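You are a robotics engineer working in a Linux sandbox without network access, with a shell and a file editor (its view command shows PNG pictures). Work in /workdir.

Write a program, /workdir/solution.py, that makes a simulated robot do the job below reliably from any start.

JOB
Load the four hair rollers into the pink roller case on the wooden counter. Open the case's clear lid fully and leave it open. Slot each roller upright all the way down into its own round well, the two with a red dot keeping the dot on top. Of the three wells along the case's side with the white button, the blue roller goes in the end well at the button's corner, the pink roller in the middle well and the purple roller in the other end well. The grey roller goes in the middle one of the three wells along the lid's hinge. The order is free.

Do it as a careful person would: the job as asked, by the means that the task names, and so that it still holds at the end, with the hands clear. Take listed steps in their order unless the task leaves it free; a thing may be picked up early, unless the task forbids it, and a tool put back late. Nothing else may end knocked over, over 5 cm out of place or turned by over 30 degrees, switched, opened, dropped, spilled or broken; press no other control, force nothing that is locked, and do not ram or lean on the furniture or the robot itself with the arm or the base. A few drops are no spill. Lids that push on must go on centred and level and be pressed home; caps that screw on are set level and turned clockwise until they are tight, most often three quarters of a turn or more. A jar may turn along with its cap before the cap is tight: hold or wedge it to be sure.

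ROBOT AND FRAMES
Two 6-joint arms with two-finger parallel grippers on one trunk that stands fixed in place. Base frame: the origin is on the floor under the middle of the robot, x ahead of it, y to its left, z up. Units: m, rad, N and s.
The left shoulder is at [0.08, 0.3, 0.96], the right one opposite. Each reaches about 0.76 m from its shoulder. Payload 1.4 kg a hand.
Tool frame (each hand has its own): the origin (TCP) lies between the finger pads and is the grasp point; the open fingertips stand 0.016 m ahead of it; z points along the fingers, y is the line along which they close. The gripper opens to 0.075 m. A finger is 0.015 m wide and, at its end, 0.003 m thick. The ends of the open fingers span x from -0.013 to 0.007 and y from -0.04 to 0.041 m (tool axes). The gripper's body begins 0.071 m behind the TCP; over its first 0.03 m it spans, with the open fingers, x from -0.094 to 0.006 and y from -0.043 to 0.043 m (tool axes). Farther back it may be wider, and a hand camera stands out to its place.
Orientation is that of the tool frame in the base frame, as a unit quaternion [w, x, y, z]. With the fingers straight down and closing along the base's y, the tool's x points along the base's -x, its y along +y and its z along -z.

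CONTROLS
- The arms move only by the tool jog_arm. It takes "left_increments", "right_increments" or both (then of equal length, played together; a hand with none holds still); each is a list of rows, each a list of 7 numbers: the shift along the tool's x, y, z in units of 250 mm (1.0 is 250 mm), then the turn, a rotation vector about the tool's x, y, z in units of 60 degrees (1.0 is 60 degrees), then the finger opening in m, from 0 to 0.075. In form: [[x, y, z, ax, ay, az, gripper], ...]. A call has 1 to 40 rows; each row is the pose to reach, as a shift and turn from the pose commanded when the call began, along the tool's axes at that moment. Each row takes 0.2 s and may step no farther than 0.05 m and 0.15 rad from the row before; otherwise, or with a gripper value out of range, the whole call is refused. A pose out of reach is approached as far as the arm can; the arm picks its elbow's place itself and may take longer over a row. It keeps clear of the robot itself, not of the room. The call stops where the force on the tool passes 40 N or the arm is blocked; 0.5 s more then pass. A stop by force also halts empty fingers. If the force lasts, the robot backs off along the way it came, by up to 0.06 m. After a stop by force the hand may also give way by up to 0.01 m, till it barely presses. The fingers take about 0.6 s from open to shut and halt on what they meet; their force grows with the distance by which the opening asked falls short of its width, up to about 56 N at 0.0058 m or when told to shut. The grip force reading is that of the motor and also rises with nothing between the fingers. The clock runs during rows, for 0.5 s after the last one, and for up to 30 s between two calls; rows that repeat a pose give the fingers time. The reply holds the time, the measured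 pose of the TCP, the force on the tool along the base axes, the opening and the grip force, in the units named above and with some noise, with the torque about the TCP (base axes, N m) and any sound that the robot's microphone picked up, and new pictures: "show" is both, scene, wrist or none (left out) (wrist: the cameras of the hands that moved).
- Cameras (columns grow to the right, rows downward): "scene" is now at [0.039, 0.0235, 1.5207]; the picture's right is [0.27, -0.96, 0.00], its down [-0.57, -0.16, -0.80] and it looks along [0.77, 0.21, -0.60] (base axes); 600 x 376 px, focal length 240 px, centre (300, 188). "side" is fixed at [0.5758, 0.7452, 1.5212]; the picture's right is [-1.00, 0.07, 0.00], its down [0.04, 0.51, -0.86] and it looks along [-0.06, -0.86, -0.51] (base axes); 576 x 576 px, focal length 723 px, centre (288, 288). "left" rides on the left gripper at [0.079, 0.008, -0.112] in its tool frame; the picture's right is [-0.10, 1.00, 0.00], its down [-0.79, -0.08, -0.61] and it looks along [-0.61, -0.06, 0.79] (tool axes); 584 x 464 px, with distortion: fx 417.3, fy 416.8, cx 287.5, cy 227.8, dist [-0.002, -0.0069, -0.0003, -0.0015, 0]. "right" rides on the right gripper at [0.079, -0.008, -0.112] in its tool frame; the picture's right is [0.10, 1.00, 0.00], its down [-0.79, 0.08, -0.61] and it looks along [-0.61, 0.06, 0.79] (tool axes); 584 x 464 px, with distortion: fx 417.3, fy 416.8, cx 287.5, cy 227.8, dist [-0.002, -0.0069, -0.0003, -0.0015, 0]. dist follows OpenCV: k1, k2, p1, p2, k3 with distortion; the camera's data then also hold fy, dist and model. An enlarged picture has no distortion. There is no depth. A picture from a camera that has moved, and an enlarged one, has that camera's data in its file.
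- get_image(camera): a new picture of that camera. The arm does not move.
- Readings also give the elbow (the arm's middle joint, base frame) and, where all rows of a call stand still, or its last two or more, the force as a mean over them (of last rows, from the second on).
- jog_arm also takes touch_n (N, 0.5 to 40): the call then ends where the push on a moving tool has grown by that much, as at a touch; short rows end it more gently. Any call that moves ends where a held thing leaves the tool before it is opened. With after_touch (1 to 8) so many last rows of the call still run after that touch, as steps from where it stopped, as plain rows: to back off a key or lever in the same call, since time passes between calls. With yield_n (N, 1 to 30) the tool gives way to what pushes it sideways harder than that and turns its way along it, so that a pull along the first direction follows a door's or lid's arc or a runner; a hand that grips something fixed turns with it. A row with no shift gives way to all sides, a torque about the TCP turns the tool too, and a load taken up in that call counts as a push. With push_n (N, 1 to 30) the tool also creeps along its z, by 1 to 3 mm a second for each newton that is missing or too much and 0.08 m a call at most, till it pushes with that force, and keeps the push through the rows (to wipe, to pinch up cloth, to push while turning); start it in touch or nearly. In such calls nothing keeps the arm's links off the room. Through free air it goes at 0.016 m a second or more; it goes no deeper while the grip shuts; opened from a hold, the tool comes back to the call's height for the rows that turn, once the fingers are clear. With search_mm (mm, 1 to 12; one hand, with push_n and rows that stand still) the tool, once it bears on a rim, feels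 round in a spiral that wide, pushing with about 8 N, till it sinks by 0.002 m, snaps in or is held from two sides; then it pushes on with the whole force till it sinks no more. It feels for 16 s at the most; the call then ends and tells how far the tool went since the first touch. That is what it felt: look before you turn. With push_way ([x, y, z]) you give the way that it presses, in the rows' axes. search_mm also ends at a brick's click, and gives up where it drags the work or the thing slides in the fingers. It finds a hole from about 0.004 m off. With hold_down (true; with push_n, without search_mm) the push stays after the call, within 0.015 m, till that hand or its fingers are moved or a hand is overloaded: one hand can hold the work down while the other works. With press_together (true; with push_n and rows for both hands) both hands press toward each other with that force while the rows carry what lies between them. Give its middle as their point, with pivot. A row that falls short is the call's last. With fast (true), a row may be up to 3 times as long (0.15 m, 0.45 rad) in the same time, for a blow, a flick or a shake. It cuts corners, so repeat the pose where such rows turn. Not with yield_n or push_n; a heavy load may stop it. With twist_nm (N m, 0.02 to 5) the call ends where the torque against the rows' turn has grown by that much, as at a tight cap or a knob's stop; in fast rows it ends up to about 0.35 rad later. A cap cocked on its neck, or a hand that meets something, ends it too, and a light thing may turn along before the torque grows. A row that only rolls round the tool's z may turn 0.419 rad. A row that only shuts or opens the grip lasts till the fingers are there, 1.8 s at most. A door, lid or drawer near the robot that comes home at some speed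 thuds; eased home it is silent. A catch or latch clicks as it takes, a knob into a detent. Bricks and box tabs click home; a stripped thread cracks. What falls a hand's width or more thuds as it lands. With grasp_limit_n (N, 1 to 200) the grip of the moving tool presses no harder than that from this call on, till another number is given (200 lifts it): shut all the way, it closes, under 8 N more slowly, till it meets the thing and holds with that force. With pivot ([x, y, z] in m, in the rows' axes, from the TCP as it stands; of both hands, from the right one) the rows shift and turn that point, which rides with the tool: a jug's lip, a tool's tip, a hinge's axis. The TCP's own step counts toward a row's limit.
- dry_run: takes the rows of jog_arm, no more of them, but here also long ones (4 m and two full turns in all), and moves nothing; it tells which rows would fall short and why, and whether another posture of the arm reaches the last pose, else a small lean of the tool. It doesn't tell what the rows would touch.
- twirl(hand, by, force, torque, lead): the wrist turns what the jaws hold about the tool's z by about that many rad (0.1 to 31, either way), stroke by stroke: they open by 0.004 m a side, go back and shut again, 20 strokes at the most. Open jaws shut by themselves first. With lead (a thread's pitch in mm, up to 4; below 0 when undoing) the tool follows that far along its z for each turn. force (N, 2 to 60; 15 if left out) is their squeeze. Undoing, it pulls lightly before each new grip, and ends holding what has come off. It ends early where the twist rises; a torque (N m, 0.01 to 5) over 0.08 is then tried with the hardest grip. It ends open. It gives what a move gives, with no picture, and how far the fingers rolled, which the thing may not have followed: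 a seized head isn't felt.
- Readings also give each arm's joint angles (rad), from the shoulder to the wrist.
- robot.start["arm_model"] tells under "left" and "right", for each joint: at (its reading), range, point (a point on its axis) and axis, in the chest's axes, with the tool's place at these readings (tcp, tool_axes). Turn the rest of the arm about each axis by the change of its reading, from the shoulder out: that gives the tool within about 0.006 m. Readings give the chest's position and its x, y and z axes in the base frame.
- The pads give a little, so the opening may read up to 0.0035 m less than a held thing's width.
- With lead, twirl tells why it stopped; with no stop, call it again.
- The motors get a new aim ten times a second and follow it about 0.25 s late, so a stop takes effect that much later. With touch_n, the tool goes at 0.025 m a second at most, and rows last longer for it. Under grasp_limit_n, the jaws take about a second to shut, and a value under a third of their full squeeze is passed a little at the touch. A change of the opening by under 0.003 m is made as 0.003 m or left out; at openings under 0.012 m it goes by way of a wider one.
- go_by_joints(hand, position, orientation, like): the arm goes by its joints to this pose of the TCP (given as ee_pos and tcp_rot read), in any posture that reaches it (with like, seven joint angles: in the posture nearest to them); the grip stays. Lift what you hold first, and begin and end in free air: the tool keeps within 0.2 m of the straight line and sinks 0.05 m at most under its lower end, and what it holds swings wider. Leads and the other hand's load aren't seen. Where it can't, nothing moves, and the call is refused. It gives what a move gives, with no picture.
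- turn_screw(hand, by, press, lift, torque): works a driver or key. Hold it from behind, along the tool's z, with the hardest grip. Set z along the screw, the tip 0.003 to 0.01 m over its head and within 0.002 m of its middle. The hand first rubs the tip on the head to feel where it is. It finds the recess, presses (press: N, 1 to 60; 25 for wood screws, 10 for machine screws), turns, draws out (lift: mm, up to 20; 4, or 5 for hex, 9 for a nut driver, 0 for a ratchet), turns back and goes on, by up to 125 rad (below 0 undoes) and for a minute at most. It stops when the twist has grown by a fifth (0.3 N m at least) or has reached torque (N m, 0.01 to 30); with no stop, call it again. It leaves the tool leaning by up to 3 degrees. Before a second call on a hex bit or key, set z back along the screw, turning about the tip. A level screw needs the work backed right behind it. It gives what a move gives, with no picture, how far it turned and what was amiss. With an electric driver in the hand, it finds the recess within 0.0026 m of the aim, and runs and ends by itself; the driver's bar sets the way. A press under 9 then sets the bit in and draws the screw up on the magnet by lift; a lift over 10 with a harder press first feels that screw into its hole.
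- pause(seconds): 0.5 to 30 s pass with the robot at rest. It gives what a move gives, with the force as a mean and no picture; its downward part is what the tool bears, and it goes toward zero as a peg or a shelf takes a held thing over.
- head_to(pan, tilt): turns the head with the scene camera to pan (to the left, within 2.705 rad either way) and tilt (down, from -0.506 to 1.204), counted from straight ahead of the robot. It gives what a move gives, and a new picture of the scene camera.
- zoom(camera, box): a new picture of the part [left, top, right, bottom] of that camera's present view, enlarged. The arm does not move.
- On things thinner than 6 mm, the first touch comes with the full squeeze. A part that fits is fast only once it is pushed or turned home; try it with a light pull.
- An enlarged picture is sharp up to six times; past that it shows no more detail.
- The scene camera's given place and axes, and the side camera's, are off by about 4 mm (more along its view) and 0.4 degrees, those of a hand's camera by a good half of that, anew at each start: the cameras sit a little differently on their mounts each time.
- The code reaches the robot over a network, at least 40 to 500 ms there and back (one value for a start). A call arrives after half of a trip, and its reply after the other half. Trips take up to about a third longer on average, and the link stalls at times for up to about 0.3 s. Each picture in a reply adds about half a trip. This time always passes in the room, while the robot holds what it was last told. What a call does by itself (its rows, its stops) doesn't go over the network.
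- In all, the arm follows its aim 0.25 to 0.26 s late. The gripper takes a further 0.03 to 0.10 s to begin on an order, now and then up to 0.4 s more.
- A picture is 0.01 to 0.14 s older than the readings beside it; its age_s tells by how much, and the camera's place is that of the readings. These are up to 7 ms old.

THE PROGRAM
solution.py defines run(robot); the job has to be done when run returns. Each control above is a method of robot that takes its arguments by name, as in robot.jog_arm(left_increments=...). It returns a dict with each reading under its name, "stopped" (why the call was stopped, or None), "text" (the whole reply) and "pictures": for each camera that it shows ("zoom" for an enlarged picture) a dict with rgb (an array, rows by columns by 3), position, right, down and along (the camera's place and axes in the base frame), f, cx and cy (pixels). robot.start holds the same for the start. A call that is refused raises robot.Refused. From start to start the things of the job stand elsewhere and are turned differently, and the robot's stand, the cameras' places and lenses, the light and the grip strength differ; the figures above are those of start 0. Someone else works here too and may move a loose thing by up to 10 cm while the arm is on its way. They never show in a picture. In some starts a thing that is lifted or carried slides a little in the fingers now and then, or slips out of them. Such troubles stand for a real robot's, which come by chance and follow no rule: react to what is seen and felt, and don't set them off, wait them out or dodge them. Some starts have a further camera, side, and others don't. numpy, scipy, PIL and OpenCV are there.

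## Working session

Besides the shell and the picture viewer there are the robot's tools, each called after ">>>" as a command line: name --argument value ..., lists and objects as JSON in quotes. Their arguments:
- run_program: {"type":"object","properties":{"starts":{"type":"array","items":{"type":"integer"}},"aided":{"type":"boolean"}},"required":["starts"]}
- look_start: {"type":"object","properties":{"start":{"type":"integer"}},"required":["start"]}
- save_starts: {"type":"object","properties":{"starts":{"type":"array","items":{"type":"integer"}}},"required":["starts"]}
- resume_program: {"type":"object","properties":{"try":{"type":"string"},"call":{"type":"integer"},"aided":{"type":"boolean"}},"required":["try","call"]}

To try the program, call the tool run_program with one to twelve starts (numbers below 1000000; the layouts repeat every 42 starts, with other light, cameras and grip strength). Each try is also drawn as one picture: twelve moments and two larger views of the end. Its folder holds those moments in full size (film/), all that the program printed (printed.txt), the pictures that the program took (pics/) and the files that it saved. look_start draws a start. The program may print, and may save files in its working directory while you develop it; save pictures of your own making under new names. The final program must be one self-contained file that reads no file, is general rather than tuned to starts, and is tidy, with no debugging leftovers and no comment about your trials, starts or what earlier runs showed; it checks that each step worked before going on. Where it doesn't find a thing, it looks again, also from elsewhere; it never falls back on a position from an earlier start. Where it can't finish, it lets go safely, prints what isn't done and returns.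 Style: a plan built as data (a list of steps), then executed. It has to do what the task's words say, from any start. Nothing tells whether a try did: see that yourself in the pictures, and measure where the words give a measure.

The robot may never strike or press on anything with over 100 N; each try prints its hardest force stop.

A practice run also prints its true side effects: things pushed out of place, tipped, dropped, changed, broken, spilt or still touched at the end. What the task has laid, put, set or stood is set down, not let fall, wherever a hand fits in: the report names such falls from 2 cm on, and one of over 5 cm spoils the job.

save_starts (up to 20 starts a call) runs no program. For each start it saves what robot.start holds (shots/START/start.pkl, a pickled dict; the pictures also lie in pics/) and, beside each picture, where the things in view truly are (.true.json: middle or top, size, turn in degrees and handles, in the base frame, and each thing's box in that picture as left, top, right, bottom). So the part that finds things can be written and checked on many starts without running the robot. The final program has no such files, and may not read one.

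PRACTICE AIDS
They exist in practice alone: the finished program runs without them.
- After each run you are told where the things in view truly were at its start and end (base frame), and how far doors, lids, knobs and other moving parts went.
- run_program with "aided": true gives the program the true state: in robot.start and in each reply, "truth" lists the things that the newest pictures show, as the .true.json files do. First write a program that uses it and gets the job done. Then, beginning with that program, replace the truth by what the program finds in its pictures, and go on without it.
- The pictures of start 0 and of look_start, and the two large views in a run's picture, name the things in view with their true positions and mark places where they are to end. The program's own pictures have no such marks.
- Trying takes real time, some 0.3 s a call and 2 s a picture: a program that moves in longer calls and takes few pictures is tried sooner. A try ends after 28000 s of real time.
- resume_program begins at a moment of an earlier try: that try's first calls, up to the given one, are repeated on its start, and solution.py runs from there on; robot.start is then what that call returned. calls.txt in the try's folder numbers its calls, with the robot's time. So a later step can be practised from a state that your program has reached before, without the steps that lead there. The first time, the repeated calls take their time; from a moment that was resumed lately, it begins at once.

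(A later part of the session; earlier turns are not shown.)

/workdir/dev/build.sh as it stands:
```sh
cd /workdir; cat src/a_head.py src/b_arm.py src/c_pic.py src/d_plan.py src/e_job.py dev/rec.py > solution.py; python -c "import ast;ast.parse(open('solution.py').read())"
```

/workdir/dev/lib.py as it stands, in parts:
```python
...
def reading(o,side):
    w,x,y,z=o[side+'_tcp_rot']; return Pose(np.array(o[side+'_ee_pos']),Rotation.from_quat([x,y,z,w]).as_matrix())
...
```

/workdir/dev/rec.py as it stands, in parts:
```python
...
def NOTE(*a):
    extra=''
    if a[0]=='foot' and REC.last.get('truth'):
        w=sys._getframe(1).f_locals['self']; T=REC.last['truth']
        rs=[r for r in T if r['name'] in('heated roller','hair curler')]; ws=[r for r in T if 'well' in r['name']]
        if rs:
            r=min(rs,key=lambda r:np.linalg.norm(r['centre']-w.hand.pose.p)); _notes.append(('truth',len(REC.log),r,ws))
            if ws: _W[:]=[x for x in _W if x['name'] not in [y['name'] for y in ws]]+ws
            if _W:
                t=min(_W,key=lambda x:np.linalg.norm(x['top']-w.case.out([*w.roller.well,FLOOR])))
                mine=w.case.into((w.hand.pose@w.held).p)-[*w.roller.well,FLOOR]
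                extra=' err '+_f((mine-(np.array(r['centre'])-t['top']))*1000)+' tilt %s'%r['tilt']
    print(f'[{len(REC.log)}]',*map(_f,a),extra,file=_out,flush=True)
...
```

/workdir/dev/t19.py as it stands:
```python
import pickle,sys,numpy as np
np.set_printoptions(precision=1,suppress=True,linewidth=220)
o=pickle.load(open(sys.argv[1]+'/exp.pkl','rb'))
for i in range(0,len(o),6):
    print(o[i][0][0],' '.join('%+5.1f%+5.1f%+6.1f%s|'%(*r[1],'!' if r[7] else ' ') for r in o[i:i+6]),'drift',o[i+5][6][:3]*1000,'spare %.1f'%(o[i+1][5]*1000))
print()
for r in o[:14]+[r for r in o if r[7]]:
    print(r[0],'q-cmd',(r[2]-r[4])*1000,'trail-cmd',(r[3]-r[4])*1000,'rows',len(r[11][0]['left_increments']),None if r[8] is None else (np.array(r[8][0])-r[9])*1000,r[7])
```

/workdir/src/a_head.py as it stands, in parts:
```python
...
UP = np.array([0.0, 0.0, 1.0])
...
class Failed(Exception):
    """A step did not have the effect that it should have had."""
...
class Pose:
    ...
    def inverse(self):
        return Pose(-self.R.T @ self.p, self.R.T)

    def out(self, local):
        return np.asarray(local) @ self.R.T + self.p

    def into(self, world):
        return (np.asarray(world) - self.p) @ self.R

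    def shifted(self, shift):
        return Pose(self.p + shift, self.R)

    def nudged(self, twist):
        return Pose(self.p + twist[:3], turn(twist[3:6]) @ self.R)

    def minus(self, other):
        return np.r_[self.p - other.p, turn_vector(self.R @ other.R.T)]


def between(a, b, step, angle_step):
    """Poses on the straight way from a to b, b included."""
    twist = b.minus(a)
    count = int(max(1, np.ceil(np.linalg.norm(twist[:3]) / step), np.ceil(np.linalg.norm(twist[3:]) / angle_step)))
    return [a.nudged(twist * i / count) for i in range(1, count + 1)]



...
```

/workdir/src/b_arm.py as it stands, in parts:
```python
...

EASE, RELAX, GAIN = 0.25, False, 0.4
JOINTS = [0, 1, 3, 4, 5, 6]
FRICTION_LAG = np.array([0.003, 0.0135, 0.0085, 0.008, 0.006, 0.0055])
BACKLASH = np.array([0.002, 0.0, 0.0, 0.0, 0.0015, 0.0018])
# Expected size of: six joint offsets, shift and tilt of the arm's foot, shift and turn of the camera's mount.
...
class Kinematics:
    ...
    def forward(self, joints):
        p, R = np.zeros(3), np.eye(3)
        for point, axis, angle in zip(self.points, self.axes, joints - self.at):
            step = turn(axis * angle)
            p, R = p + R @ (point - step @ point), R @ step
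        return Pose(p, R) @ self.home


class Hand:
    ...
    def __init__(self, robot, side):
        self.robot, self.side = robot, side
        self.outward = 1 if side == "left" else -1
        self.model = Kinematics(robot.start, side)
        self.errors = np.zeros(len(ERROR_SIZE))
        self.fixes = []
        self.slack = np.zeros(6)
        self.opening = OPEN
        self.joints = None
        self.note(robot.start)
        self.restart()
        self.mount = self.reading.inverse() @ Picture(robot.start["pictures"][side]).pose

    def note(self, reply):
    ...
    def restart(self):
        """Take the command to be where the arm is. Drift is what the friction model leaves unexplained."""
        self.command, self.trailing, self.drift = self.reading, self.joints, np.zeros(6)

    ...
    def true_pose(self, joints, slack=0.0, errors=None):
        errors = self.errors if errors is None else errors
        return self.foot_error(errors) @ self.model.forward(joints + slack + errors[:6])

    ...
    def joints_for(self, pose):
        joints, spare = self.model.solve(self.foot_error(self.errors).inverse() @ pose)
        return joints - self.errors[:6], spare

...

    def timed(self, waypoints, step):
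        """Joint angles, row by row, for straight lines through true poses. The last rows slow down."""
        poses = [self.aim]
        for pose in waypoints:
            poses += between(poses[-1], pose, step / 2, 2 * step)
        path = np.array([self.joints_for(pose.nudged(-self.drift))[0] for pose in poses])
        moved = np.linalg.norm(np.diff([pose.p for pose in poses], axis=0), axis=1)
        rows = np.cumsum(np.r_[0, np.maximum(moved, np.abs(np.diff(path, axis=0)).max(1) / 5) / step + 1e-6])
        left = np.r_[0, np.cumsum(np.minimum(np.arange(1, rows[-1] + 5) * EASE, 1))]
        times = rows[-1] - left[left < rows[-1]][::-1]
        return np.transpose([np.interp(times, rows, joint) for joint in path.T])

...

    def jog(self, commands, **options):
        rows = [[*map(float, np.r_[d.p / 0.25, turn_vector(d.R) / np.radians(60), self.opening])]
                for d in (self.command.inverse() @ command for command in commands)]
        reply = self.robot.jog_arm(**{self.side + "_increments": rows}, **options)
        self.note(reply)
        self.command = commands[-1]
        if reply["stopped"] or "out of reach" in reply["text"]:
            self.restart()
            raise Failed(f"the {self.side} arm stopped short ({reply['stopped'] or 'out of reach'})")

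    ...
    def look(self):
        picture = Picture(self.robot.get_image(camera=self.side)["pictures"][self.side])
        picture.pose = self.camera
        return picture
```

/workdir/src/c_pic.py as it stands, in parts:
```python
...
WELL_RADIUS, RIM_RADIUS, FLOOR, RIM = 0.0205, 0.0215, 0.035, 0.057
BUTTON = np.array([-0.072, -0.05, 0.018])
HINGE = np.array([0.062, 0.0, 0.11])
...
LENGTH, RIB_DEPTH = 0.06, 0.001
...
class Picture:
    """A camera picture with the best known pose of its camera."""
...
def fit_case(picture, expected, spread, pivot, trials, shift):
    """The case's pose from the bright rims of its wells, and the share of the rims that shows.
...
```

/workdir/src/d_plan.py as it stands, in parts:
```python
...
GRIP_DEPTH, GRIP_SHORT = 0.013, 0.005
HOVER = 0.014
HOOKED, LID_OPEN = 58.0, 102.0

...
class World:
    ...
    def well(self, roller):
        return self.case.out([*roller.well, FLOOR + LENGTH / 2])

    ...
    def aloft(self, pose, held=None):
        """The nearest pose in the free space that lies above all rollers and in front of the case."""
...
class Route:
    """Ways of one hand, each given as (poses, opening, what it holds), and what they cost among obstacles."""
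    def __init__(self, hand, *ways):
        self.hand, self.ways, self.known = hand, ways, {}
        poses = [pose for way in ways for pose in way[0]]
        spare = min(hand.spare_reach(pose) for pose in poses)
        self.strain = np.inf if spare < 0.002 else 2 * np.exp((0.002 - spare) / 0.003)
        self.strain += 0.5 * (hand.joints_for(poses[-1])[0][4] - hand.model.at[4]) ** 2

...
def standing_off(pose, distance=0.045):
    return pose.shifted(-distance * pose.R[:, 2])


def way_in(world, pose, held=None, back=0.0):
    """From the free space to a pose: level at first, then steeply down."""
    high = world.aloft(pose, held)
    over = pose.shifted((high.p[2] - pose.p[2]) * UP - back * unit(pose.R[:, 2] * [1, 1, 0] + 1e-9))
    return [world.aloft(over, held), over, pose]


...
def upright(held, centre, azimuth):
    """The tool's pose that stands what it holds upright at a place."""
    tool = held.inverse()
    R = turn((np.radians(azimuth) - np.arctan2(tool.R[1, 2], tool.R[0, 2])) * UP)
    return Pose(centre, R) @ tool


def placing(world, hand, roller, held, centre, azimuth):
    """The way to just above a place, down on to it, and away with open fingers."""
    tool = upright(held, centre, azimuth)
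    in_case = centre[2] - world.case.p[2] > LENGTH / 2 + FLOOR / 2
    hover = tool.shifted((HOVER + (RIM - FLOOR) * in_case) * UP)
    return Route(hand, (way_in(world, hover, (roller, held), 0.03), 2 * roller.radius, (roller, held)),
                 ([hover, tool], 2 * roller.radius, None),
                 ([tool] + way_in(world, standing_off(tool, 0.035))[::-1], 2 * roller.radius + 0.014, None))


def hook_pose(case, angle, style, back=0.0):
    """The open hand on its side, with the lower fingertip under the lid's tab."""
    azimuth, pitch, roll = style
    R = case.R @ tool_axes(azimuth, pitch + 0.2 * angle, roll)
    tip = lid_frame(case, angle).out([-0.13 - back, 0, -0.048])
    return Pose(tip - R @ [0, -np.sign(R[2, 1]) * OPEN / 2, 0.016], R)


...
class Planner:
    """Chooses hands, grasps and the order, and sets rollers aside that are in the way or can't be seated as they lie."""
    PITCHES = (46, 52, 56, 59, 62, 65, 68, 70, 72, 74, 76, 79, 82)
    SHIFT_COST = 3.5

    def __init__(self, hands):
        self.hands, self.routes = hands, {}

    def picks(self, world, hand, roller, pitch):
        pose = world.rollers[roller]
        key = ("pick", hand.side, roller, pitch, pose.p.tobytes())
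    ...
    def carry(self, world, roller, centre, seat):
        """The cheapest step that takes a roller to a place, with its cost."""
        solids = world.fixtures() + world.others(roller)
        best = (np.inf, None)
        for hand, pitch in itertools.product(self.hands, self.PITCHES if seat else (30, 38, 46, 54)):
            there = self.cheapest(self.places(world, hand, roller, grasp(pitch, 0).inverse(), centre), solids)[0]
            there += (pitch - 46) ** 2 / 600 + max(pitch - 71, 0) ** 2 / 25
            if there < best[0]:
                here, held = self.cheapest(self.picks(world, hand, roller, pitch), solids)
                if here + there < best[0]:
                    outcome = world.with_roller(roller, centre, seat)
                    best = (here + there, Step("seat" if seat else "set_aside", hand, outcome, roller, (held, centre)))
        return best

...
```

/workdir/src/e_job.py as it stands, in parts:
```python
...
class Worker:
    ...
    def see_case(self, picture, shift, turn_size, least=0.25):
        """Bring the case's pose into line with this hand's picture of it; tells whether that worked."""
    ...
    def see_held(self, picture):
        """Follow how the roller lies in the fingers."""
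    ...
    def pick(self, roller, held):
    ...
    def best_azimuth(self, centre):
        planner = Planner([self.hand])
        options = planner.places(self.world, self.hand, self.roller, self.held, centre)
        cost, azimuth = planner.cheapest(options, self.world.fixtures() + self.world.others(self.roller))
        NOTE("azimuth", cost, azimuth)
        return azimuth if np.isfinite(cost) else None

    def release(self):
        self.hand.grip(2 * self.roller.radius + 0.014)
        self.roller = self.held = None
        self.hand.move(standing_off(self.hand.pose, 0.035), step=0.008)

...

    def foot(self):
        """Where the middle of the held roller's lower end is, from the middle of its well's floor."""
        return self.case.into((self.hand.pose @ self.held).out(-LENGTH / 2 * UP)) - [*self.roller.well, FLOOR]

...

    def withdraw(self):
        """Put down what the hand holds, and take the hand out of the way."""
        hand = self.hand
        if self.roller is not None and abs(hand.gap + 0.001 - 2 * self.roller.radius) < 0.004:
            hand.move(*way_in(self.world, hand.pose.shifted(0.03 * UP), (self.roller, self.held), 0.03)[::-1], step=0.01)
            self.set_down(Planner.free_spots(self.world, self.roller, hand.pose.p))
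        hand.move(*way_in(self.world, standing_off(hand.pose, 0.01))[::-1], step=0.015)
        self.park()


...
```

>>> resume_program --try "008_start0" --call 74 --aided true

```text
start 0: the program ran to its end; ended at 425 s after 144 calls; force stops 0; side effects: hot roller is still touched; picture: runs/012_start0/film.png
truly, at the start (base frame, m): heated roller set lid middle [0.689, -0.01, 0.938], turned to -0.0 degrees (shut 0.0, open 105.0); heated roller middle [0.496, 0.068, 0.88], turned -174.0 degrees; back middle roller well top [0.736, -0.01, 0.885], turned -90.0 degrees; heated roller middle [0.571, 0.173, 0.88], turned -137.0 degrees; front left roller well top [0.684, 0.05, 0.885], turned -90.0 degrees; hair curler middle [0.552, -0.036, 0.88], turned 52.0 degrees; front middle roller well top [0.684, -0.01, 0.885], turned -90.0 degrees; hair curler middle [0.536, -0.232, 0.88], turned -87.0 degrees; front right roller well top [0.684, -0.07, 0.885], turned -90.0 degrees; morning pill organiser Sunday lid middle [0.525, 0.347, 0.872], turned to -0.0 degrees (shut 0.0, open 115.0); morning pill organiser Friday lid middle [0.523, 0.409, 0.872], turned to -0.0 degrees (shut 0.0, open 115.0); morning pill organiser Thursday lid middle [0.522, 0.44, 0.872], turned to -0.0 degrees (shut 0.0, open 115.0); morning pill organiser middle [0.525, 0.44, 0.86], turned -88.0 degrees; morning pill organiser Wednesday lid middle [0.521, 0.471, 0.872], turned to -0.0 degrees (shut 0.0, open 115.0); morning pill organiser Tuesday lid middle [0.52, 0.502, 0.872], turned to -0.0 degrees (shut 0.0, open 115.0); face cloth middle [0.595, -0.48, 0.855], its own corners [[0.474, -0.424, 0.853], [0.474, -0.427, 0.859], [0.713, -0.429, 0.859], [0.714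, -0.426, 0.853]], 59% lying open
truly, at the end (base frame, m): heated roller set lid middle [0.774, -0.011, 1.046], turned to 105.0 degrees (shut 0.0, open 105.0); heated roller middle [0.711, 0.005, 0.938], turned -152.0 degrees; back middle roller well top [0.738, -0.011, 0.885], turned -89.0 degrees; heated roller middle [0.571, 0.173, 0.88], turned -137.0 degrees; front left roller well top [0.685, 0.048, 0.885], turned -89.0 degrees; hair curler middle [0.552, -0.036, 0.88], turned 52.0 degrees; front middle roller well top [0.686, -0.012, 0.885], turned -89.0 degrees; hair curler middle [0.536, -0.232, 0.88], turned -87.0 degrees; front right roller well top [0.686, -0.072, 0.885], turned -89.0 degrees; heated roller set middle [0.712, -0.012, 0.904], turned -89.0 degrees; heated roller set power button middle [0.642, -0.062, 0.868], slid to -0.0 (shut 0.0, open 0.003); heated roller set cord middle [0.823, -0.008, 0.882]; heated roller set plug middle [0.9, -0.01, 0.871], turned -91.0 degrees; aroma diffuser lid middle [0.81, 0.24, 0.973], turned to -0.0 degrees (shut 0.0, open 105.0); aroma diffuser middle [0.81, 0.24, 0.897], turned -90.0 degrees; face cloth middle [0.595, -0.48, 0.855], its own corners [[0.474, -0.424, 0.853], [0.474, -0.427, 0.859], [0.713, -0.429, 0.859], [0.714, -0.426, 0.853]], 59% lying open
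truly, parts that move: heated roller set lid turns from 0 (shut) to 105 (open) degrees: -0 at the start, -0 to 105 on the way, 105 at the end; morning pill organiser Sunday lid turns from 0 (shut) to 115 (open) degrees: -0 at the start, -0 to -0 on the way, -0 at the end; morning pill organiser Friday lid turns from 0 (shut) to 115 (open) degrees: -0 at the start, -0 to -0 on the way, -0 at the end; morning pill organiser Thursday lid turns from 0 (shut) to 115 (open) degrees: -0 at the start, -0 to -0 on the way, -0 at the end; morning pill organiser Wednesday lid turns from 0 (shut) to 115 (open) degrees: -0 at the start, -0 to -0 on the way, -0 at the end; morning pill organiser Tuesday lid turns from 0 (shut) to 115 (open) degrees: -0 at the start, -0 to -0 on the way, -0 at the end; heated roller set power button slides from 0 (shut) to 3 (open) mm: -0 at the start, -0 to -0 on the way, -0 at the end; aroma diffuser lid turns from 0 (shut) to 105 (open) degrees: -0 at the start, -0 to -0 on the way, -0 at the end
```

```bash
cd /workdir; python dev/t19.py runs/012_start0 | head -40
```

```text
0  -2.4 -1.1  -4.2 |  +0.5 +3.0  +0.3 |  -1.6 -1.7  -9.5 |  -1.0 +0.1  +1.5 |  -2.1 -0.8  -5.3 |  -0.9 -0.3  -0.7 | drift [-1.4  0.3 -7.6] spare 7.7
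1  +0.7 -0.4  +4.9 |  +1.8 +0.7  +0.3 |  -1.4 -1.5  -3.9 |  -0.9 -0.5  -1.2 |  -0.0 +0.3  -0.4 |  -0.1 -0.3  +0.3 | drift [-0.7 -0.3 -8. ] spare 7.6
0  +0.3 -0.8  +2.7 |  +0.3 +1.5  +5.9 |  -1.9 -0.6  -4.3 |  -0.6 +0.8  +3.0 |  -0.6 +1.5  -4.2 |  +1.1 -0.3  +2.7 | drift [-0.4  1.  -6.2] spare 8.3
1  -0.5 +0.2  +2.4 |  +0.9 +1.6  +3.3 |  -2.9 -0.6 -15.0 |  +1.1 -0.5  +9.9 |  -1.9 +0.8  -5.9 |  -1.9 -0.1  -4.6 | drift [ -1.6   0.3 -10.7] spare 8.4
0  +0.8 -1.4  +4.2 |  +2.2 +1.8  +8.4 |  +0.1 -0.0  -9.1 |  -2.2 +1.1  -4.8 |  -1.3 +0.5  +2.2 |  -0.3 -0.4  +0.8 | drift [ -0.7   0.6 -10.6] spare 8.0
1  +1.5 +0.3  +1.2 |  -3.0 +0.2 -10.6 |  -0.7 -0.1  +4.8 |  +0.1 -0.8  +1.0 |  +0.2 +0.2  +7.9 |  -1.4 -0.5  -3.8 | drift [ -1.2  -0.1 -11. ] spare 7.6
0  +1.9 +0.4  +5.9 |  -0.4 +2.6  +5.9 |  -1.4 +0.0  -4.4 |  -1.6 +0.7  -4.0 |  -0.7 -0.4  +2.7 |  +0.6 +0.6  +3.6 | drift [-0.6  1.8 -7.6] spare 8.6
1  -0.6 -0.9  +3.8 |  -0.0 +1.3  +7.4 |  -0.1 -0.9  -0.7 |  +0.3 -1.0  -7.1 |  -0.3 -0.1  -8.2 |  -0.7 +0.6  -1.6 | drift [ -0.5   0.7 -10.7] spare 7.4
10  +0.2 -0.5  -3.1 |  +2.6 +0.2 +11.7 |  -2.4 -0.1 -12.4 |  -1.7 +1.0  -3.6 |  +0.1 +0.6  +2.5 |  +0.2 -0.6  +4.9 | drift [ -0.1   0.6 -11.2] spare 16.7
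11  +0.9 +1.3  +3.5 |  -0.5 -1.3  +9.7 |  -0.8 -0.9  -1.2 |  +0.0 +0.0  -1.4 |  -1.1 -0.9  +0.0 |  -1.1 +0.8  -6.2 | drift [-0.9 -0.  -9.9] spare 15.8
10  -1.6 +2.1  +7.5 |  +1.3 -0.4  +6.4 |  -1.3 +0.4  -4.8 |  -1.0 +0.7  -0.9 |  -0.7 -1.0  -0.7 |  -0.4 +1.2  -1.9 | drift [-1.4  0.6 -8.3] spare 15.0
11  +1.3 +0.4  +1.3 |  +1.6 +1.1  +7.6 |  -2.2 +1.2  -0.6 |  +1.3 -1.6  +7.4 |  -0.6 -0.2  -2.7 |  -1.0 -0.5  -4.7 | drift [-0.9  0.5 -5.4] spare 15.1
10  +0.7 -1.6  -2.5 |  +0.7 +1.5  +3.3 |  -2.2 -0.8 -12.6 |  -0.3 +0.7  -2.0 |  +0.4 -0.3  +4.1 |  -1.0 +0.2  -3.1 | drift [ -0.3   0.5 -11.1] spare 15.7
11  +0.5 -1.4  +5.1 |  -0.7 -0.8  +4.6 |  -1.6 +0.7  -4.9 |  +0.3 +0.7  +0.0 |  -0.9 +1.3  -1.9 |  +0.2 -0.4  -1.7 | drift [ -0.2   0.7 -10.9] spare 15.8
10  +1.8 +0.0  +7.1 |  -1.8 +1.9  +9.5 |  +2.1 -2.1  +5.2 |  -0.2 +0.5  -2.3 |  -2.2 -0.4  -6.4 |  -0.7 +0.3  -1.3 | drift [-0.3  1.1 -6.5] spare 15.5
11  +0.2 -0.2  -2.4 |  -0.6 +0.8  +3.5 |  -1.3 -0.1  +0.6 |  -1.5 +0.7  -6.1 |  -1.7 +0.3  -1.4 |  +0.2 -0.9  +6.2 | drift [-1.2  1.2 -6.7] spare 16.5
20  -2.0 -2.6  -5.3 |  +1.3 +3.2  +4.3 |  +0.8 -0.5  -1.5 |  -0.1 +0.6  -2.0 |  -0.6 -0.7  -2.0 |  -0.6 +0.3  +2.3 | drift [-0.7  1.2 -9.2] spare 31.4
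21  -0.2 -1.1  +1.0 |  +1.6 +1.3  +4.2 |  -0.4 +1.7  +3.5 |  -1.6 -0.2  +1.4 |  +0.2 -0.1  +3.7 |  +0.4 +0.6  +2.5 | drift [-0.3  1.6 -3. ] spare 31.2
20  -0.4 -2.2  -3.5 |  +0.1 +0.4  +1.0 |  -1.4 -0.7  -4.5 |  -1.7 +1.6  -1.7 |  -1.4 -0.9  -1.5 |  -0.8 -0.6  +2.5 | drift [-1.8  0.7 -6.5] spare 32.0
21  +1.0 +0.7  -0.1 |  +2.1 +1.4  +6.4 |  -1.1 +1.7  -4.0 |  +0.6 +0.7  -0.4 |  +0.1 +1.3  -1.0 |  +1.3 -1.2  +4.8 | drift [ 0.3  1.2 -4.7] spare 30.8
20  -0.5 -1.0  +0.8 |  -1.5 +0.3  +0.2 |  -0.8 -1.4  +0.5 |  -1.3 +0.1  -4.8 |  -1.3 +0.1  -3.5 |  +1.0 -1.2  +4.2 | drift [-0.9  0.5 -6.1] spare 31.3
21  +1.9 -0.8  +0.8 |  -1.6 +1.1  +3.6 |  -0.5 +1.4  +3.0 |  -0.9 +0.4  -0.0 |  -0.5 +0.5  -1.1 |  +1.0 -0.5  +4.6 | drift [-0.8  1.3 -2.2] spare 32.7
20  +0.8 -1.6  -2.6 |  -2.6 +2.3  -0.6 |  -0.5 -1.1  -1.7 |  +0.1 -0.2  -0.5 |  -0.4 -0.8  +0.3 |  +2.0 +0.7  +3.9 | drift [-0.4  1.1 -3.1] spare 32.1
21  -0.4 +0.7  -3.0 |  -0.9 -1.6  +1.0 |  -1.2 -0.5  -0.3 |  -1.1 +0.4  +2.6 |  -1.4 -0.5  -0.9 |  +0.9 -0.5  +4.7 | drift [-1.7  0.6 -1.9] spare 32.4

(0, 0) q-cmd [  3.8 -10.9   9.2   3.9   3.9   8.9] trail-cmd [  3.  -13.4   8.6  -8.1   6.    5.5] rows 12 None None
(0, 1) q-cmd [  0.4 -18.2  24.2  -2.7  -3.6   2.6] trail-cmd [  3.  -13.4   8.4   7.9  -6.    5.5] rows 9 None None
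(0, 2) q-cmd [-2.5 19.4  6.6  8.2  1.2 -7.3] trail-cmd [-3.  13.6 -8.6  7.9  6.  -5.5] rows 5 None None
(0, 3) q-cmd [ 2.7 13.3 -3.3 16.7 -4.6 -1. ] trail-cmd [ 3.  13.7 -8.6  8.  -6.  -5.5] rows 5 None None
(0, 4) q-cmd [-3.2 15.6  7.  15.5 -0.5  4.2] trail-cmd [-3.  13.7 -8.6  8.   6.   5.5] rows 5 None None
(0, 5) q-cmd [-2.6 15.5  1.9 16.  -6.7 -2.4] trail-cmd [-3.  13.7 -8.6  8.  -6.  -5.5] rows 5 None None
(1, 0) q-cmd [-3.   3.9 -5.7 13.4 -7.4 -0.3] trail-cmd [-0.   0.1  0.  -0.1  0.  -0. ] rows 10 None None
(1, 1) q-cmd [  1.6  23.3 -35.   25.4   8.8  -4.6] trail-cmd [-0.   0.1 -0.1 -0.1  0.  -0. ] rows 11 None None
(1, 2) q-cmd [ 0.6  9.8 -2.  16.9 -2.3 -1. ] trail-cmd [-0.   0.1 -0.1 -0.1  0.  -0. ] rows 9 None None
(1, 3) q-cmd [ 0.7  8.5 -1.8 15.6 -2.  -1.4] trail-cmd [-0.   0.2 -0.1 -0.   0.  -0. ] rows 6 None None
(1, 4) q-cmd [ 0.7 12.5 -8.9 17.1  2.6  0.6] trail-cmd [-0.   0.2 -0.1 -0.   0.  -0. ] rows 6 None None
(1, 5) q-cmd [ 1.4  9.7 -3.  11.3  0.1  2.2] trail-cmd [-0.   0.2 -0.1 -0.   0.  -0. ] rows 7 None None
(0, 0) q-cmd [-3.  21.7  3.5  2.8 -0.7 -2.6] trail-cmd [-3.  13.6  8.6 -8.1  6.  -5.5] rows 8 None None
(0, 1) q-cmd [  2.3 -14.5  10.9  11.8  -6.6   3.7] trail-cmd [  3.  -13.4   8.4   7.9  -6.    5.5] rows 9 None None
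```

```bash
cd /workdir; python - <<'E'
s=open('src/b_arm.py').read()
s=s.replace("EASE, RELAX, GAIN = 0.25, False, 0.4\nJOINTS = [0, 1, 3, 4, 5, 6]\n","JOINTS = [0, 1, 3, 4, 5, 6]\nBASE, SHOULDER, WRIST = np.eye(6)[[0, 1, 3]]\n")
old=s[s.index("    def timed(self"):s.index("    def jog(self")]
new='''    def swivelled(self, pose, lift, nod=0.0):
        """Where a pose goes if the wrist alone nods down by an angle, and the shoulder alone makes it so much higher."""
        joints = self.joints_for(pose)[0] + nod * WRIST
        low = self.true_pose(joints).p
        lever = np.linalg.norm((low - self.model.foot)[:2]) - self.model.shoulder
        return self.true_pose(joints - (pose.p[2] + lift - low[2]) / lever * SHOULDER)

    def move(self, *waypoints, opening=None, step=0.025, touching=False):
        """Go through true poses in straight lines, by at most one step in a row."""
        if opening is not None:
            self.opening = opening
        poses = [self.aim]
        for pose in waypoints:
            poses += between(poses[-1], pose, step / 2, 2 * step)
        path = np.array([self.joints_for(pose.nudged(-self.drift))[0] for pose in poses])
        moved = np.linalg.norm(np.diff([pose.p for pose in poses], axis=0), axis=1)
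        self.follow(path, np.maximum(moved, np.abs(np.diff(path, axis=0)).max(1) / 5) / step, touching)

    def nudge(self, turns, touching=False):
        """Turn some joints a little. Friction holds the others still, which keeps the motion exact."""
        self.follow(self.trailing + self.slack + np.outer([0, 1], turns), [np.abs(turns / (0.02 - 0.012 * SHOULDER)).max()], touching)

    def follow(self, path, lengths, touching):
        """Lead the joints along a path whose pieces take so many rows, slowing down at the end."""
        rows = np.cumsum(np.r_[0, np.add(lengths, 1e-6)])
        left = np.r_[0, np.cumsum(np.minimum(np.arange(1, rows[-1] + 5) / 4, 1))]
        times = rows[-1] - left[left < rows[-1]][::-1]
        commands, slack = [self.command], self.slack
        for wanted in np.transpose([np.interp(times, rows, joint) for joint in path.T]):
            slack = np.clip(slack - 8 * (wanted - slack - self.trailing), -BACKLASH, BACKLASH)
            self.lead = np.clip(self.lead + 8 * (wanted - slack - self.trailing), -FRICTION_LAG, FRICTION_LAG)
            joints = np.clip(wanted - slack + self.lead, *(self.model.limits + [0.04, -0.04]).T)
            self.trailing = np.clip(self.trailing, joints - FRICTION_LAG, joints + FRICTION_LAG)
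            commands += between(commands[-1], self.model.forward(joints), 0.048, 0.145)
        self.lead = joints - self.trailing
        commands = commands[1:] + commands[-1:]
        for first in range(0, len(commands), 40):
            self.jog(commands[first:first + 40])
        if not touching:
            self.drift = 0.6 * self.drift + 0.4 * self.reading.minus(self.model.forward(self.trailing))

'''
s=s.replace(old,new)
s=s.replace("self.command, self.trailing, self.drift = self.reading, self.joints, np.zeros(6)","self.command, self.trailing, self.lead, self.drift = self.reading, self.joints, np.zeros(6), np.zeros(6)")
s=s.replace("""        self.joints = None
""","""        self.joints = self.mount = None
""").replace("""        self.mount = self.reading.inverse() @ Picture(robot.start["pictures"][side]).pose
""","").replace("""        picture.pose = self.camera
""","""        self.mount = self.mount or self.reading.inverse() @ picture.pose
        picture.pose = self.camera
""")
open('src/b_arm.py','w').write(s)

s=open('src/d_plan.py').read()
old=s[s.index("def placing("):s.index("def hook_pose")]
new='''def seating(hand, held, centre, azimuth):
    """Poses on the way into a well: nodding to see it, hovering over it, and on its floor."""
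    halfway = upright(held, centre + DEPTH / 2 * UP, azimuth)
    return [hand.swivelled(halfway, lift, nod) for lift, nod in ((DEPTH / 2 + 0.02, NOD), (DEPTH / 2 + HOVER, 0), (-DEPTH / 2, 0))]


def placing(world, hand, roller, held, centre, azimuth):
    """The way to just above a place, down on to it, and away with open fingers."""
    if centre[2] - world.case.p[2] > LENGTH / 2 + FLOOR / 2:
        nodding, hover, tool = seating(hand, held, centre, azimuth)
        way = way_in(world, nodding, (roller, held)) + [hover]
    else:
        tool = upright(held, centre, azimuth)
        way = way_in(world, tool.shifted(HOVER * UP), (roller, held), 0.03)
    return Route(hand, (way, 2 * roller.radius, (roller, held)), ([way[-1], tool], 2 * roller.radius, None),
                 ([tool] + way_in(world, standing_off(tool, 0.035))[::-1], 2 * roller.radius + 0.014, None))


'''
s=s.replace(old,new).replace("HOVER = 0.014\n","HOVER, NOD = 0.014, 0.3\n")
s=s.replace("np.inf if spare < 0.002 else 2 * np.exp((0.002 - spare) / 0.003)","np.inf if spare < 0.005 else 3 * np.exp((0.005 - spare) / 0.005)")
s=s.replace("(pitch - 46) ** 2 / 600 + max(pitch - 71, 0) ** 2 / 25","(pitch - 46) ** 2 / 600 + max(pitch - 74, 0) ** 2 / 25")
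s=s.replace("70, 72, 74, 76, 79, 82)","70, 72, 74, 76, 78, 80, 82)")
open('src/d_plan.py','w').write(s)
s=open('src/c_pic.py').read()
s=s.replace("BUTTON = np","DEPTH = RIM - FLOOR\nBUTTON = np")
open('src/c_pic.py','w').write(s)

s=open('src/e_job.py').read()
old=s[s.index("    def foot(self):"):s.index("    def withdraw")]
new='''    def foot(self, turns=0.0):
        """Where the middle of the held roller's lower end is, or would be after these turns, from its well's floor."""
        tool = self.hand.true_pose(self.hand.joints + turns, self.hand.slack)
        return self.case.into((tool @ self.held).out(-LENGTH / 2 * UP)) - [*self.roller.well, FLOOR]

    def to_mouth(self):
        """Turns of base, shoulder and wrist that take the foot to the well's mouth, and the foot's shift for each radian."""
        fit = least_squares(lambda turns: 1000 * (self.foot(turns @ [BASE, SHOULDER, WRIST]) - DEPTH * UP), np.zeros(3))
        return fit.x, fit.jac / 1000

    def line_up(self):
        """From the nodding pose to a place over the well from which the shoulder alone can lower the roller in."""
        hand = self.hand
        for _ in range(4):
            picture = hand.look()
            if not self.see_case(picture, 0.003, 0.008, 0.2):
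                raise Failed("the wells were not seen")
            self.see_held(picture)
            (base, _, _), shifts = self.to_mouth()
            NOTE("foot", self.foot() * 1000, "base", base * 700)
            if abs(base) * np.linalg.norm(shifts[:, 0]) < 0.0008:
                break
            hand.nudge(base * BASE)
        for first in (True, False, False, False, False):
            (base, shoulder, wrist), shifts = self.to_mouth()
            NOTE("line", self.foot() * 1000, base * 700, wrist * 100)
            turns = wrist * WRIST * (abs(wrist) > 0.008) + base * BASE * (abs(base) > 0.0017)
            if not turns.any():
                break
            height = self.foot(turns)[2] - DEPTH
            if first or not HOVER / 2 < height < 2 * HOVER:
                turns = turns + (shoulder + HOVER / shifts[2, 1]) * SHOULDER
            hand.nudge(turns)
        NOTE("hover", self)

    def lower(self):
        """Lower the roller by the shoulder until it is on the well's floor or is held back; tells whether it is in."""
        lever, pressed = -self.to_mouth()[1][2, 1], 0.0
        while pressed < 0.012 and self.foot()[2] > 0.0015:
            height = self.foot()[2]
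            step = min(height + 0.002, 0.01)
            self.hand.nudge(step / lever * SHOULDER, touching=True)
            pressed = max(pressed + step - height + self.foot()[2], 0) if height > self.foot()[2] + step / 2 else pressed + step
            NOTE("lower", self.foot() * 1000, pressed * 1000)
        self.see_held(self.hand.look())
        NOTE("foot", self.foot() * 1000)
        if self.foot()[2] > DEPTH / 2:
            self.hand.nudge(-(pressed + DEPTH + HOVER - self.foot()[2]) / lever * SHOULDER)
            return False
        return True

    def seat(self, step):
        hand, roller = self.hand, step.roller
        self.pick(roller, step.details[0])
        for attempt in range(4):
            azimuth = self.best_azimuth(self.world.well(roller))
            if azimuth is None:
                raise Failed(f"the {roller.name} roller can't reach its well as it lies in the fingers")

            def nodding():
                return seating(hand, self.held, replace(self.world, case=self.case).well(roller), azimuth)[0]

            if attempt == 0:
                hand.move(self.world.aloft(nodding(), (roller, self.held)))
                picture = hand.look()
                self.see_case(picture, 0.004, 0.012)
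                self.see_held(picture)
                NOTE("foot", self.foot() * 1000)
                hand.move(*way_in(self.world, nodding(), (roller, self.held))[1:], step=0.012)
            else:
                hand.move(nodding(), step=0.008)
            self.line_up()
            if self.lower():
                return self.release()
        raise Failed(f"the {roller.name} roller did not go into its well")

'''
s=s.replace(old,new)
open('src/e_job.py','w').write(s)
s=open('dev/rec.py').read()
s=s.replace("    extra=''\n","""    extra=''
    if a[0]=='hover':
        w=a[1]; a=('foot',w.foot()*1000,'HOVER')
        if not REC.start.get('truth'): return
        p=w.hand.look(); c,q=fit_case(p,w.case,np.diag([.0015]*3+[.003]*3),w.hand.pose.p,[np.zeros(6)],10)
        a+=('camh',(p.pose.p[2]-w.case.p[2]-RIM)*1000,'refit',q,(w.case.p-c.p)*1000)
""").replace("w=sys._getframe(1).f_locals['self']; T=","w=sys._getframe(1).f_locals['self']; T=")
open('dev/rec.py','w').write(s)
E
sh dev/build.sh; cat dev/t15.py; python dev/t15.py 0 10
```

```text
exec(open('dev/lib.py').read())
import time,types
rng=np.random.default_rng(int(sys.argv[3]) if len(sys.argv)>3 else 0)
for n in range(int(sys.argv[1]),int(sys.argv[2])):
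    st=pickle.load(open(f'shots/{n}/start.pkl','rb')); t=[]
    for f in glob.glob(f'shots/{n}/pics/*.true.json'):
        for r in json.load(open(f))['things']:
            if not any(r['name']==u['name'] and r.get('centre')==u.get('centre') for u in t): t.append(r)
    o=named(t)
    if len(o)<4: print(n,'incomplete'); continue
    y0=[r for r in t if 'roller set lid' in r['name']][0]['pivot'][1]
    hands=[Hand(types.SimpleNamespace(start=st),s) for s in('left','right')]
    for h in hands: h.errors=rng.normal(size=17)*ERROR_SIZE*0.6
    w=World(Pose(np.array([.71,y0,.85]),np.eye(3)),.47,0.,{RL[k]:along_axis(r['centre'],UP) for k,r in o.items()},frozenset())
    t0=time.time(); c,steps=Planner(hands).plan(w)
    d=lambda s: s.action[:5]+':'+s.hand.side[0]+(':'+s.roller.name[:2]+'%d'%np.degrees(np.arctan2(-s.details[0].R[0,2],-s.details[0].R[2,2])).round() if s.roller else str(s.details[0][1:]).replace(' ','') if s.action[0]=='h' else '')
    print(n,y0,'%.1f'%c,' '.join(map(d,steps)),'%.0fs'%(time.time()-t0),flush=True)
0 -0.01 7.8 hook_:l(58,-90) push_:r seat:l:gr76 seat:l:pu59 seat:r:pi62 seat:r:bl59 9s
1 -0.01 12.6 set_a:r:pi54 hook_:r(58,90) push_:r seat:r:gr74 seat:l:pu62 seat:r:pi62 seat:r:bl59 14s
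2 -0.01 6.9 hook_:r(58,90) push_:r seat:r:gr72 seat:l:pu56 seat:r:pi59 seat:r:bl59 9s
3 -0.01 14.7 set_a:r:pi46 hook_:r(58,90) push_:r seat:r:gr78 seat:l:pu65 seat:r:pi65 seat:r:bl62 19s
4 -0.01 13.4 set_a:l:pi46 hook_:l(58,-90) push_:l seat:l:gr76 seat:l:pi65 seat:l:pu59 seat:r:bl62 13s
5 -0.01 11.4 hook_:r(58,90) push_:r seat:r:gr76 seat:l:pu62 seat:r:pi62 seat:r:bl59 20s
6 -0.01 8.6 hook_:r(58,90) push_:r seat:r:gr76 seat:l:pu62 seat:r:pi65 seat:r:bl59 7s
7 -0.01 7.4 hook_:l(58,-90) push_:r seat:l:gr74 seat:r:bl59 seat:l:pi62 seat:l:pu59 8s
8 -0.01 8.9 hook_:r(58,90) push_:r seat:r:gr74 seat:l:pu62 seat:r:pi62 seat:r:bl59 8s
9 -0.06 11.1 set_a:r:pi46 hook_:r(58,90) push_:r seat:r:gr72 seat:r:pu65 seat:r:pi59 seat:r:bl56 25s
```

>>> run_program --starts '[0,1,2]' --aided true

```text
start 0: the program ran to its end; ended at 442 s after 253 calls; force stops 0; side effects: none; picture: runs/013_start0/film.png
truly, at the start (base frame, m): heated roller set lid middle [0.689, -0.01, 0.938], turned to -0.0 degrees (shut 0.0, open 105.0); heated roller middle [0.496, 0.068, 0.88], turned -174.0 degrees; back middle roller well top [0.736, -0.01, 0.885], turned -90.0 degrees; heated roller middle [0.571, 0.173, 0.88], turned -137.0 degrees; front left roller well top [0.684, 0.05, 0.885], turned -90.0 degrees; hair curler middle [0.552, -0.036, 0.88], turned 52.0 degrees; front middle roller well top [0.684, -0.01, 0.885], turned -90.0 degrees; hair curler middle [0.536, -0.232, 0.88], turned -87.0 degrees; front right roller well top [0.684, -0.07, 0.885], turned -90.0 degrees; morning pill organiser Sunday lid middle [0.525, 0.347, 0.872], turned to -0.0 degrees (shut 0.0, open 115.0); morning pill organiser Friday lid middle [0.523, 0.409, 0.872], turned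 to -0.0 degrees (shut 0.0, open 115.0); morning pill organiser Thursday lid middle [0.522, 0.44, 0.872], turned to -0.0 degrees (shut 0.0, open 115.0); morning pill organiser middle [0.525, 0.44, 0.86], turned -88.0 degrees; morning pill organiser Wednesday lid middle [0.521, 0.471, 0.872], turned to -0.0 degrees (shut 0.0, open 115.0); morning pill organiser Tuesday lid middle [0.52, 0.502, 0.872], turned to -0.0 degrees (shut 0.0, open 115.0); face cloth middle [0.595, -0.48, 0.855], its own corners [[0.474, -0.424, 0.853], [0.474, -0.427, 0.859], [0.713, -0.429, 0.859], [0.714, -0.426, 0.853]], 59% lying open
truly, at the end (base frame, m): heated roller set lid middle [0.773, -0.01, 1.046], turned to 104.9 degrees (shut 0.0, open 105.0); heated roller middle [0.737, -0.011, 0.915], turned -155.0 degrees; heated roller middle [0.592, 0.209, 0.868], turned 137.0 degrees; front left roller well top [0.684, 0.049, 0.885], turned -90.0 degrees; hair curler middle [0.685, -0.01, 0.915], turned 62.0 degrees; front middle roller well top [0.685, -0.011, 0.885], turned -90.0 degrees; hair curler middle [0.684, -0.072, 0.915], turned -87.0 degrees; front right roller well top [0.685, -0.071, 0.885], turned -90.0 degrees; morning pill organiser Saturday lid middle [0.524, 0.378, 0.872], turned to -0.0 degrees (shut 0.0, open 115.0); morning pill organiser Friday lid middle [0.523, 0.409, 0.872], turned to -0.0 degrees (shut 0.0, open 115.0); morning pill organiser Sunday lid middle [0.525, 0.347, 0.872], turned to -0.0 degrees (shut 0.0, open 115.0); morning pill organiser Thursday lid middle [0.522, 0.44, 0.872], turned to -0.0 degrees (shut 0.0, open 115.0); morning pill organiser middle [0.525, 0.44, 0.86], turned -88.0 degrees; saline cap middle [0.61, 0.44, 0.972], turned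 -90.0 degrees; saline bottle middle [0.61, 0.44, 0.909], turned -90.0 degrees; face cloth middle [0.595, -0.48, 0.855], its own corners [[0.474, -0.424, 0.853], [0.474, -0.427, 0.859], [0.713, -0.429, 0.859], [0.714, -0.426, 0.853]], 59% lying open
truly, parts that move: heated roller set lid turns from 0 (shut) to 105 (open) degrees: -0 at the start, -0 to 105 on the way, 104.9 at the end; morning pill organiser Sunday lid turns from 0 (shut) to 115 (open) degrees: -0 at the start, -0 to -0 on the way, -0 at the end; morning pill organiser Friday lid turns from 0 (shut) to 115 (open) degrees: -0 at the start, -0 to -0 on the way, -0 at the end; morning pill organiser Thursday lid turns from 0 (shut) to 115 (open) degrees: -0 at the start, -0 to -0 on the way, -0 at the end; morning pill organiser Wednesday lid turns from 0 (shut) to 115 (open) degrees: -0 at the start, -0 to -0 on the way, -0 at the end; morning pill organiser Tuesday lid turns from 0 (shut) to 115 (open) degrees: -0 at the start, -0 to -0 on the way, -0 at the end; morning pill organiser Saturday lid turns from 0 (shut) to 115 (open) degrees: -0 at the start, -0 to -0 on the way, -0 at the end; heated roller set power button slides from 0 (shut) to 3 (open) mm: -0 at the start, -0 to -0 on the way, -0 at the end
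the grey roller did not go into its well
the left arm stopped short (stopped in row 6 (left hand): the held thing left the tool; the commanded pose is now the measured one)
lid 105.0 seated ['blue', 'grey', 'pink']

start 1: the program ran to its end; ended at 874 s after 458 calls; force stops 0; side effects: none; picture: runs/013_start1/film.png
truly, at the start (base frame, m): heated roller set lid middle [0.689, -0.01, 0.938], turned to -0.0 degrees (shut 0.0, open 105.0); heated roller middle [0.512, 0.063, 0.88], turned -130.0 degrees; back middle roller well top [0.736, -0.01, 0.885], turned -90.0 degrees; heated roller middle [0.599, 0.155, 0.88], turned 18.0 degrees; front left roller well top [0.684, 0.05, 0.885], turned -90.0 degrees; hair curler middle [0.606, -0.004, 0.88], turned -30.0 degrees; front middle roller well top [0.684, -0.01, 0.885], turned -90.0 degrees; hair curler middle [0.52, -0.141, 0.88], turned 13.0 degrees; front right roller well top [0.684, -0.07, 0.885], turned -90.0 degrees; morning pill organiser Sunday lid middle [0.525, 0.347, 0.872], turned to -0.0 degrees (shut 0.0, open 115.0); morning pill organiser Saturday lid middle [0.524, 0.378, 0.872], turned to -0.0 degrees (shut 0.0, open 115.0); morning pill organiser Friday lid middle [0.523, 0.409, 0.872], turned to -0.0 degrees (shut 0.0, open 115.0); morning pill organiser Thursday lid middle [0.522, 0.44, 0.872], turned to -0.0 degrees (shut 0.0, open 115.0); morning pill organiser middle [0.525, 0.44, 0.86], turned -88.0 degrees; morning pill organiser Wednesday lid middle [0.521, 0.471, 0.872], turned to -0.0 degrees (shut 0.0, open 115.0); morning pill organiser Tuesday lid middle [0.52, 0.502, 0.872], turned to -0.0 degrees (shut 0.0, open 115.0)
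truly, at the end (base frame, m): heated roller set lid middle [0.772, -0.01, 1.046], turned to 105.0 degrees (shut 0.0, open 105.0); heated roller middle [0.736, -0.01, 0.915], turned -133.0 degrees; back middle roller well top [0.736, -0.01, 0.885], turned -90.0 degrees; heated roller middle [0.683, 0.05, 0.915], turned 10.0 degrees; front left roller well top [0.684, 0.05, 0.885], turned -90.0 degrees; hair curler middle [0.681, -0.008, 0.915], turned 11.0 degrees; front middle roller well top [0.684, -0.01, 0.885], turned -90.0 degrees; hair curler middle [0.682, -0.071, 0.915], turned 2.0 degrees; front right roller well top [0.684, -0.07, 0.885], turned -90.0 degrees; morning pill organiser Saturday lid middle [0.524, 0.378, 0.872], turned to -0.0 degrees (shut 0.0, open 115.0); morning pill organiser Friday lid middle [0.523, 0.409, 0.872], turned to -0.0 degrees (shut 0.0, open 115.0); morning pill organiser Sunday lid middle [0.525, 0.347, 0.872], turned to -0.0 degrees (shut 0.0, open 115.0); morning pill organiser Thursday lid middle [0.522, 0.44, 0.872], turned to -0.0 degrees (shut 0.0, open 115.0); morning pill organiser middle [0.525, 0.44, 0.86], turned -88.0 degrees; morning pill organiser Tuesday lid middle [0.52, 0.502, 0.872], turned to -0.0 degrees (shut 0.0, open 115.0); saline cap middle [0.61, 0.44, 0.972], turned -90.0 degrees
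truly, parts that move: heated roller set lid turns from 0 (shut) to 105 (open) degrees: -0 at the start, -0 to 105 on the way, 105 at the end; morning pill organiser Sunday lid turns from 0 (shut) to 115 (open) degrees: -0 at the start, -0 to -0 on the way, -0 at the end; morning pill organiser Saturday lid turns from 0 (shut) to 115 (open) degrees: -0 at the start, -0 to -0 on the way, -0 at the end; morning pill organiser Friday lid turns from 0 (shut) to 115 (open) degrees: -0 at the start, -0 to -0 on the way, -0 at the end; morning pill organiser Thursday lid turns from 0 (shut) to 115 (open) degrees: -0 at the start, -0 to -0 on the way, -0 at the end; morning pill organiser Wednesday lid turns from 0 (shut) to 115 (open) degrees: -0 at the start, -0 to -0 on the way, -0 at the end; morning pill organiser Tuesday lid turns from 0 (shut) to 115 (open) degrees: -0 at the start, -0 to -0 on the way, -0 at the end; heated roller set power button slides from 0 (shut) to 3 (open) mm: -0 at the start, -0 to -0 on the way, -0 at the end
the purple roller did not go into its well
the purple roller did not go into its well
the purple roller did not go into its well
the wells were not seen
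lid 105.0 seated ['blue', 'grey', 'pink', 'purple']

start 2: the program ran to its end; ended at 1021 s after 527 calls; force stops 0; side effects: none; picture: runs/013_start2/film.png
truly, at the start (base frame, m): heated roller set lid middle [0.689, -0.01, 0.938], turned to -0.0 degrees (shut 0.0, open 105.0); heated roller middle [0.509, -0.004, 0.88], turned -5.0 degrees; back middle roller well top [0.736, -0.01, 0.885], turned -90.0 degrees; heated roller middle [0.573, 0.119, 0.88], turned -3.0 degrees; front left roller well top [0.684, 0.05, 0.885], turned -90.0 degrees; hair curler middle [0.589, -0.193, 0.88], turned -92.0 degrees; front middle roller well top [0.684, -0.01, 0.885], turned -90.0 degrees; hair curler middle [0.651, -0.218, 0.88], turned 85.0 degrees; front right roller well top [0.684, -0.07, 0.885], turned -90.0 degrees; morning pill organiser Sunday lid middle [0.525, 0.347, 0.872], turned to -0.0 degrees (shut 0.0, open 115.0); morning pill organiser Thursday lid middle [0.522, 0.44, 0.872], turned to -0.0 degrees (shut 0.0, open 115.0); morning pill organiser middle [0.525, 0.44, 0.86], turned -88.0 degrees; morning pill organiser Wednesday lid middle [0.521, 0.471, 0.872], turned to -0.0 degrees (shut 0.0, open 115.0); morning pill organiser Tuesday lid middle [0.52, 0.502, 0.872], turned to -0.0 degrees (shut 0.0, open 115.0); saline bottle middle [0.61, 0.44, 0.909], turned -90.0 degrees; morning pill organiser Monday lid middle [0.519, 0.533, 0.872], turned to -0.0 degrees (shut 0.0, open 115.0)
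truly, at the end (base frame, m): heated roller set lid middle [0.772, -0.01, 1.046], turned to 105.0 degrees (shut 0.0, open 105.0); heated roller middle [0.736, -0.01, 0.915], turned 8.0 degrees; back middle roller well top [0.736, -0.01, 0.885], turned -90.0 degrees; heated roller middle [0.684, 0.051, 0.915], turned 8.0 degrees; front left roller well top [0.684, 0.05, 0.885], turned -90.0 degrees; hair curler middle [0.682, -0.013, 0.915], turned -103.0 degrees; front middle roller well top [0.684, -0.01, 0.885], turned -90.0 degrees; hair curler middle [0.685, -0.071, 0.915], turned 84.0 degrees; front right roller well top [0.684, -0.07, 0.885], turned -90.0 degrees; morning pill organiser Saturday lid middle [0.524, 0.378, 0.872], turned to -0.0 degrees (shut 0.0, open 115.0); morning pill organiser Friday lid middle [0.523, 0.409, 0.872], turned to -0.0 degrees (shut 0.0, open 115.0); morning pill organiser Sunday lid middle [0.525, 0.347, 0.872], turned to -0.0 degrees (shut 0.0, open 115.0); morning pill organiser Thursday lid middle [0.522, 0.44, 0.872], turned to -0.0 degrees (shut 0.0, open 115.0); morning pill organiser middle [0.525, 0.44, 0.86], turned -88.0 degrees; morning pill organiser Tuesday lid middle [0.52, 0.502, 0.872], turned to -0.0 degrees (shut 0.0, open 115.0); saline cap middle [0.61, 0.44, 0.972], turned -90.0 degrees
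truly, parts that move: heated roller set lid turns from 0 (shut) to 105 (open) degrees: -0 at the start, -0 to 105 on the way, 105 at the end; morning pill organiser Sunday lid turns from 0 (shut) to 115 (open) degrees: -0 at the start, -0 to -0 on the way, -0 at the end; morning pill organiser Thursday lid turns from 0 (shut) to 115 (open) degrees: -0 at the start, -0 to -0 on the way, -0 at the end; morning pill organiser Wednesday lid turns from 0 (shut) to 115 (open) degrees: -0 at the start, -0 to -0 on the way, -0 at the end; morning pill organiser Tuesday lid turns from 0 (shut) to 115 (open) degrees: -0 at the start, -0 to -0 on the way, -0 at the end; morning pill organiser Monday lid turns from 0 (shut) to 115 (open) degrees: -0 at the start, -0 to -0 on the way, -0 at the end; morning pill organiser Saturday lid turns from 0 (shut) to 115 (open) degrees: -0 at the start, -0 to -0 on the way, -0 at the end; morning pill organiser Friday lid turns from 0 (shut) to 115 (open) degrees: -0 at the start, -0 to -0 on the way, -0 at the end
the purple roller did not go into its well
the wells were not seen
the purple roller did not go into its well
the purple roller did not go into its well
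the purple roller did not go into its well
lid 105.0 seated ['blue', 'grey', 'pink', 'purple']
```

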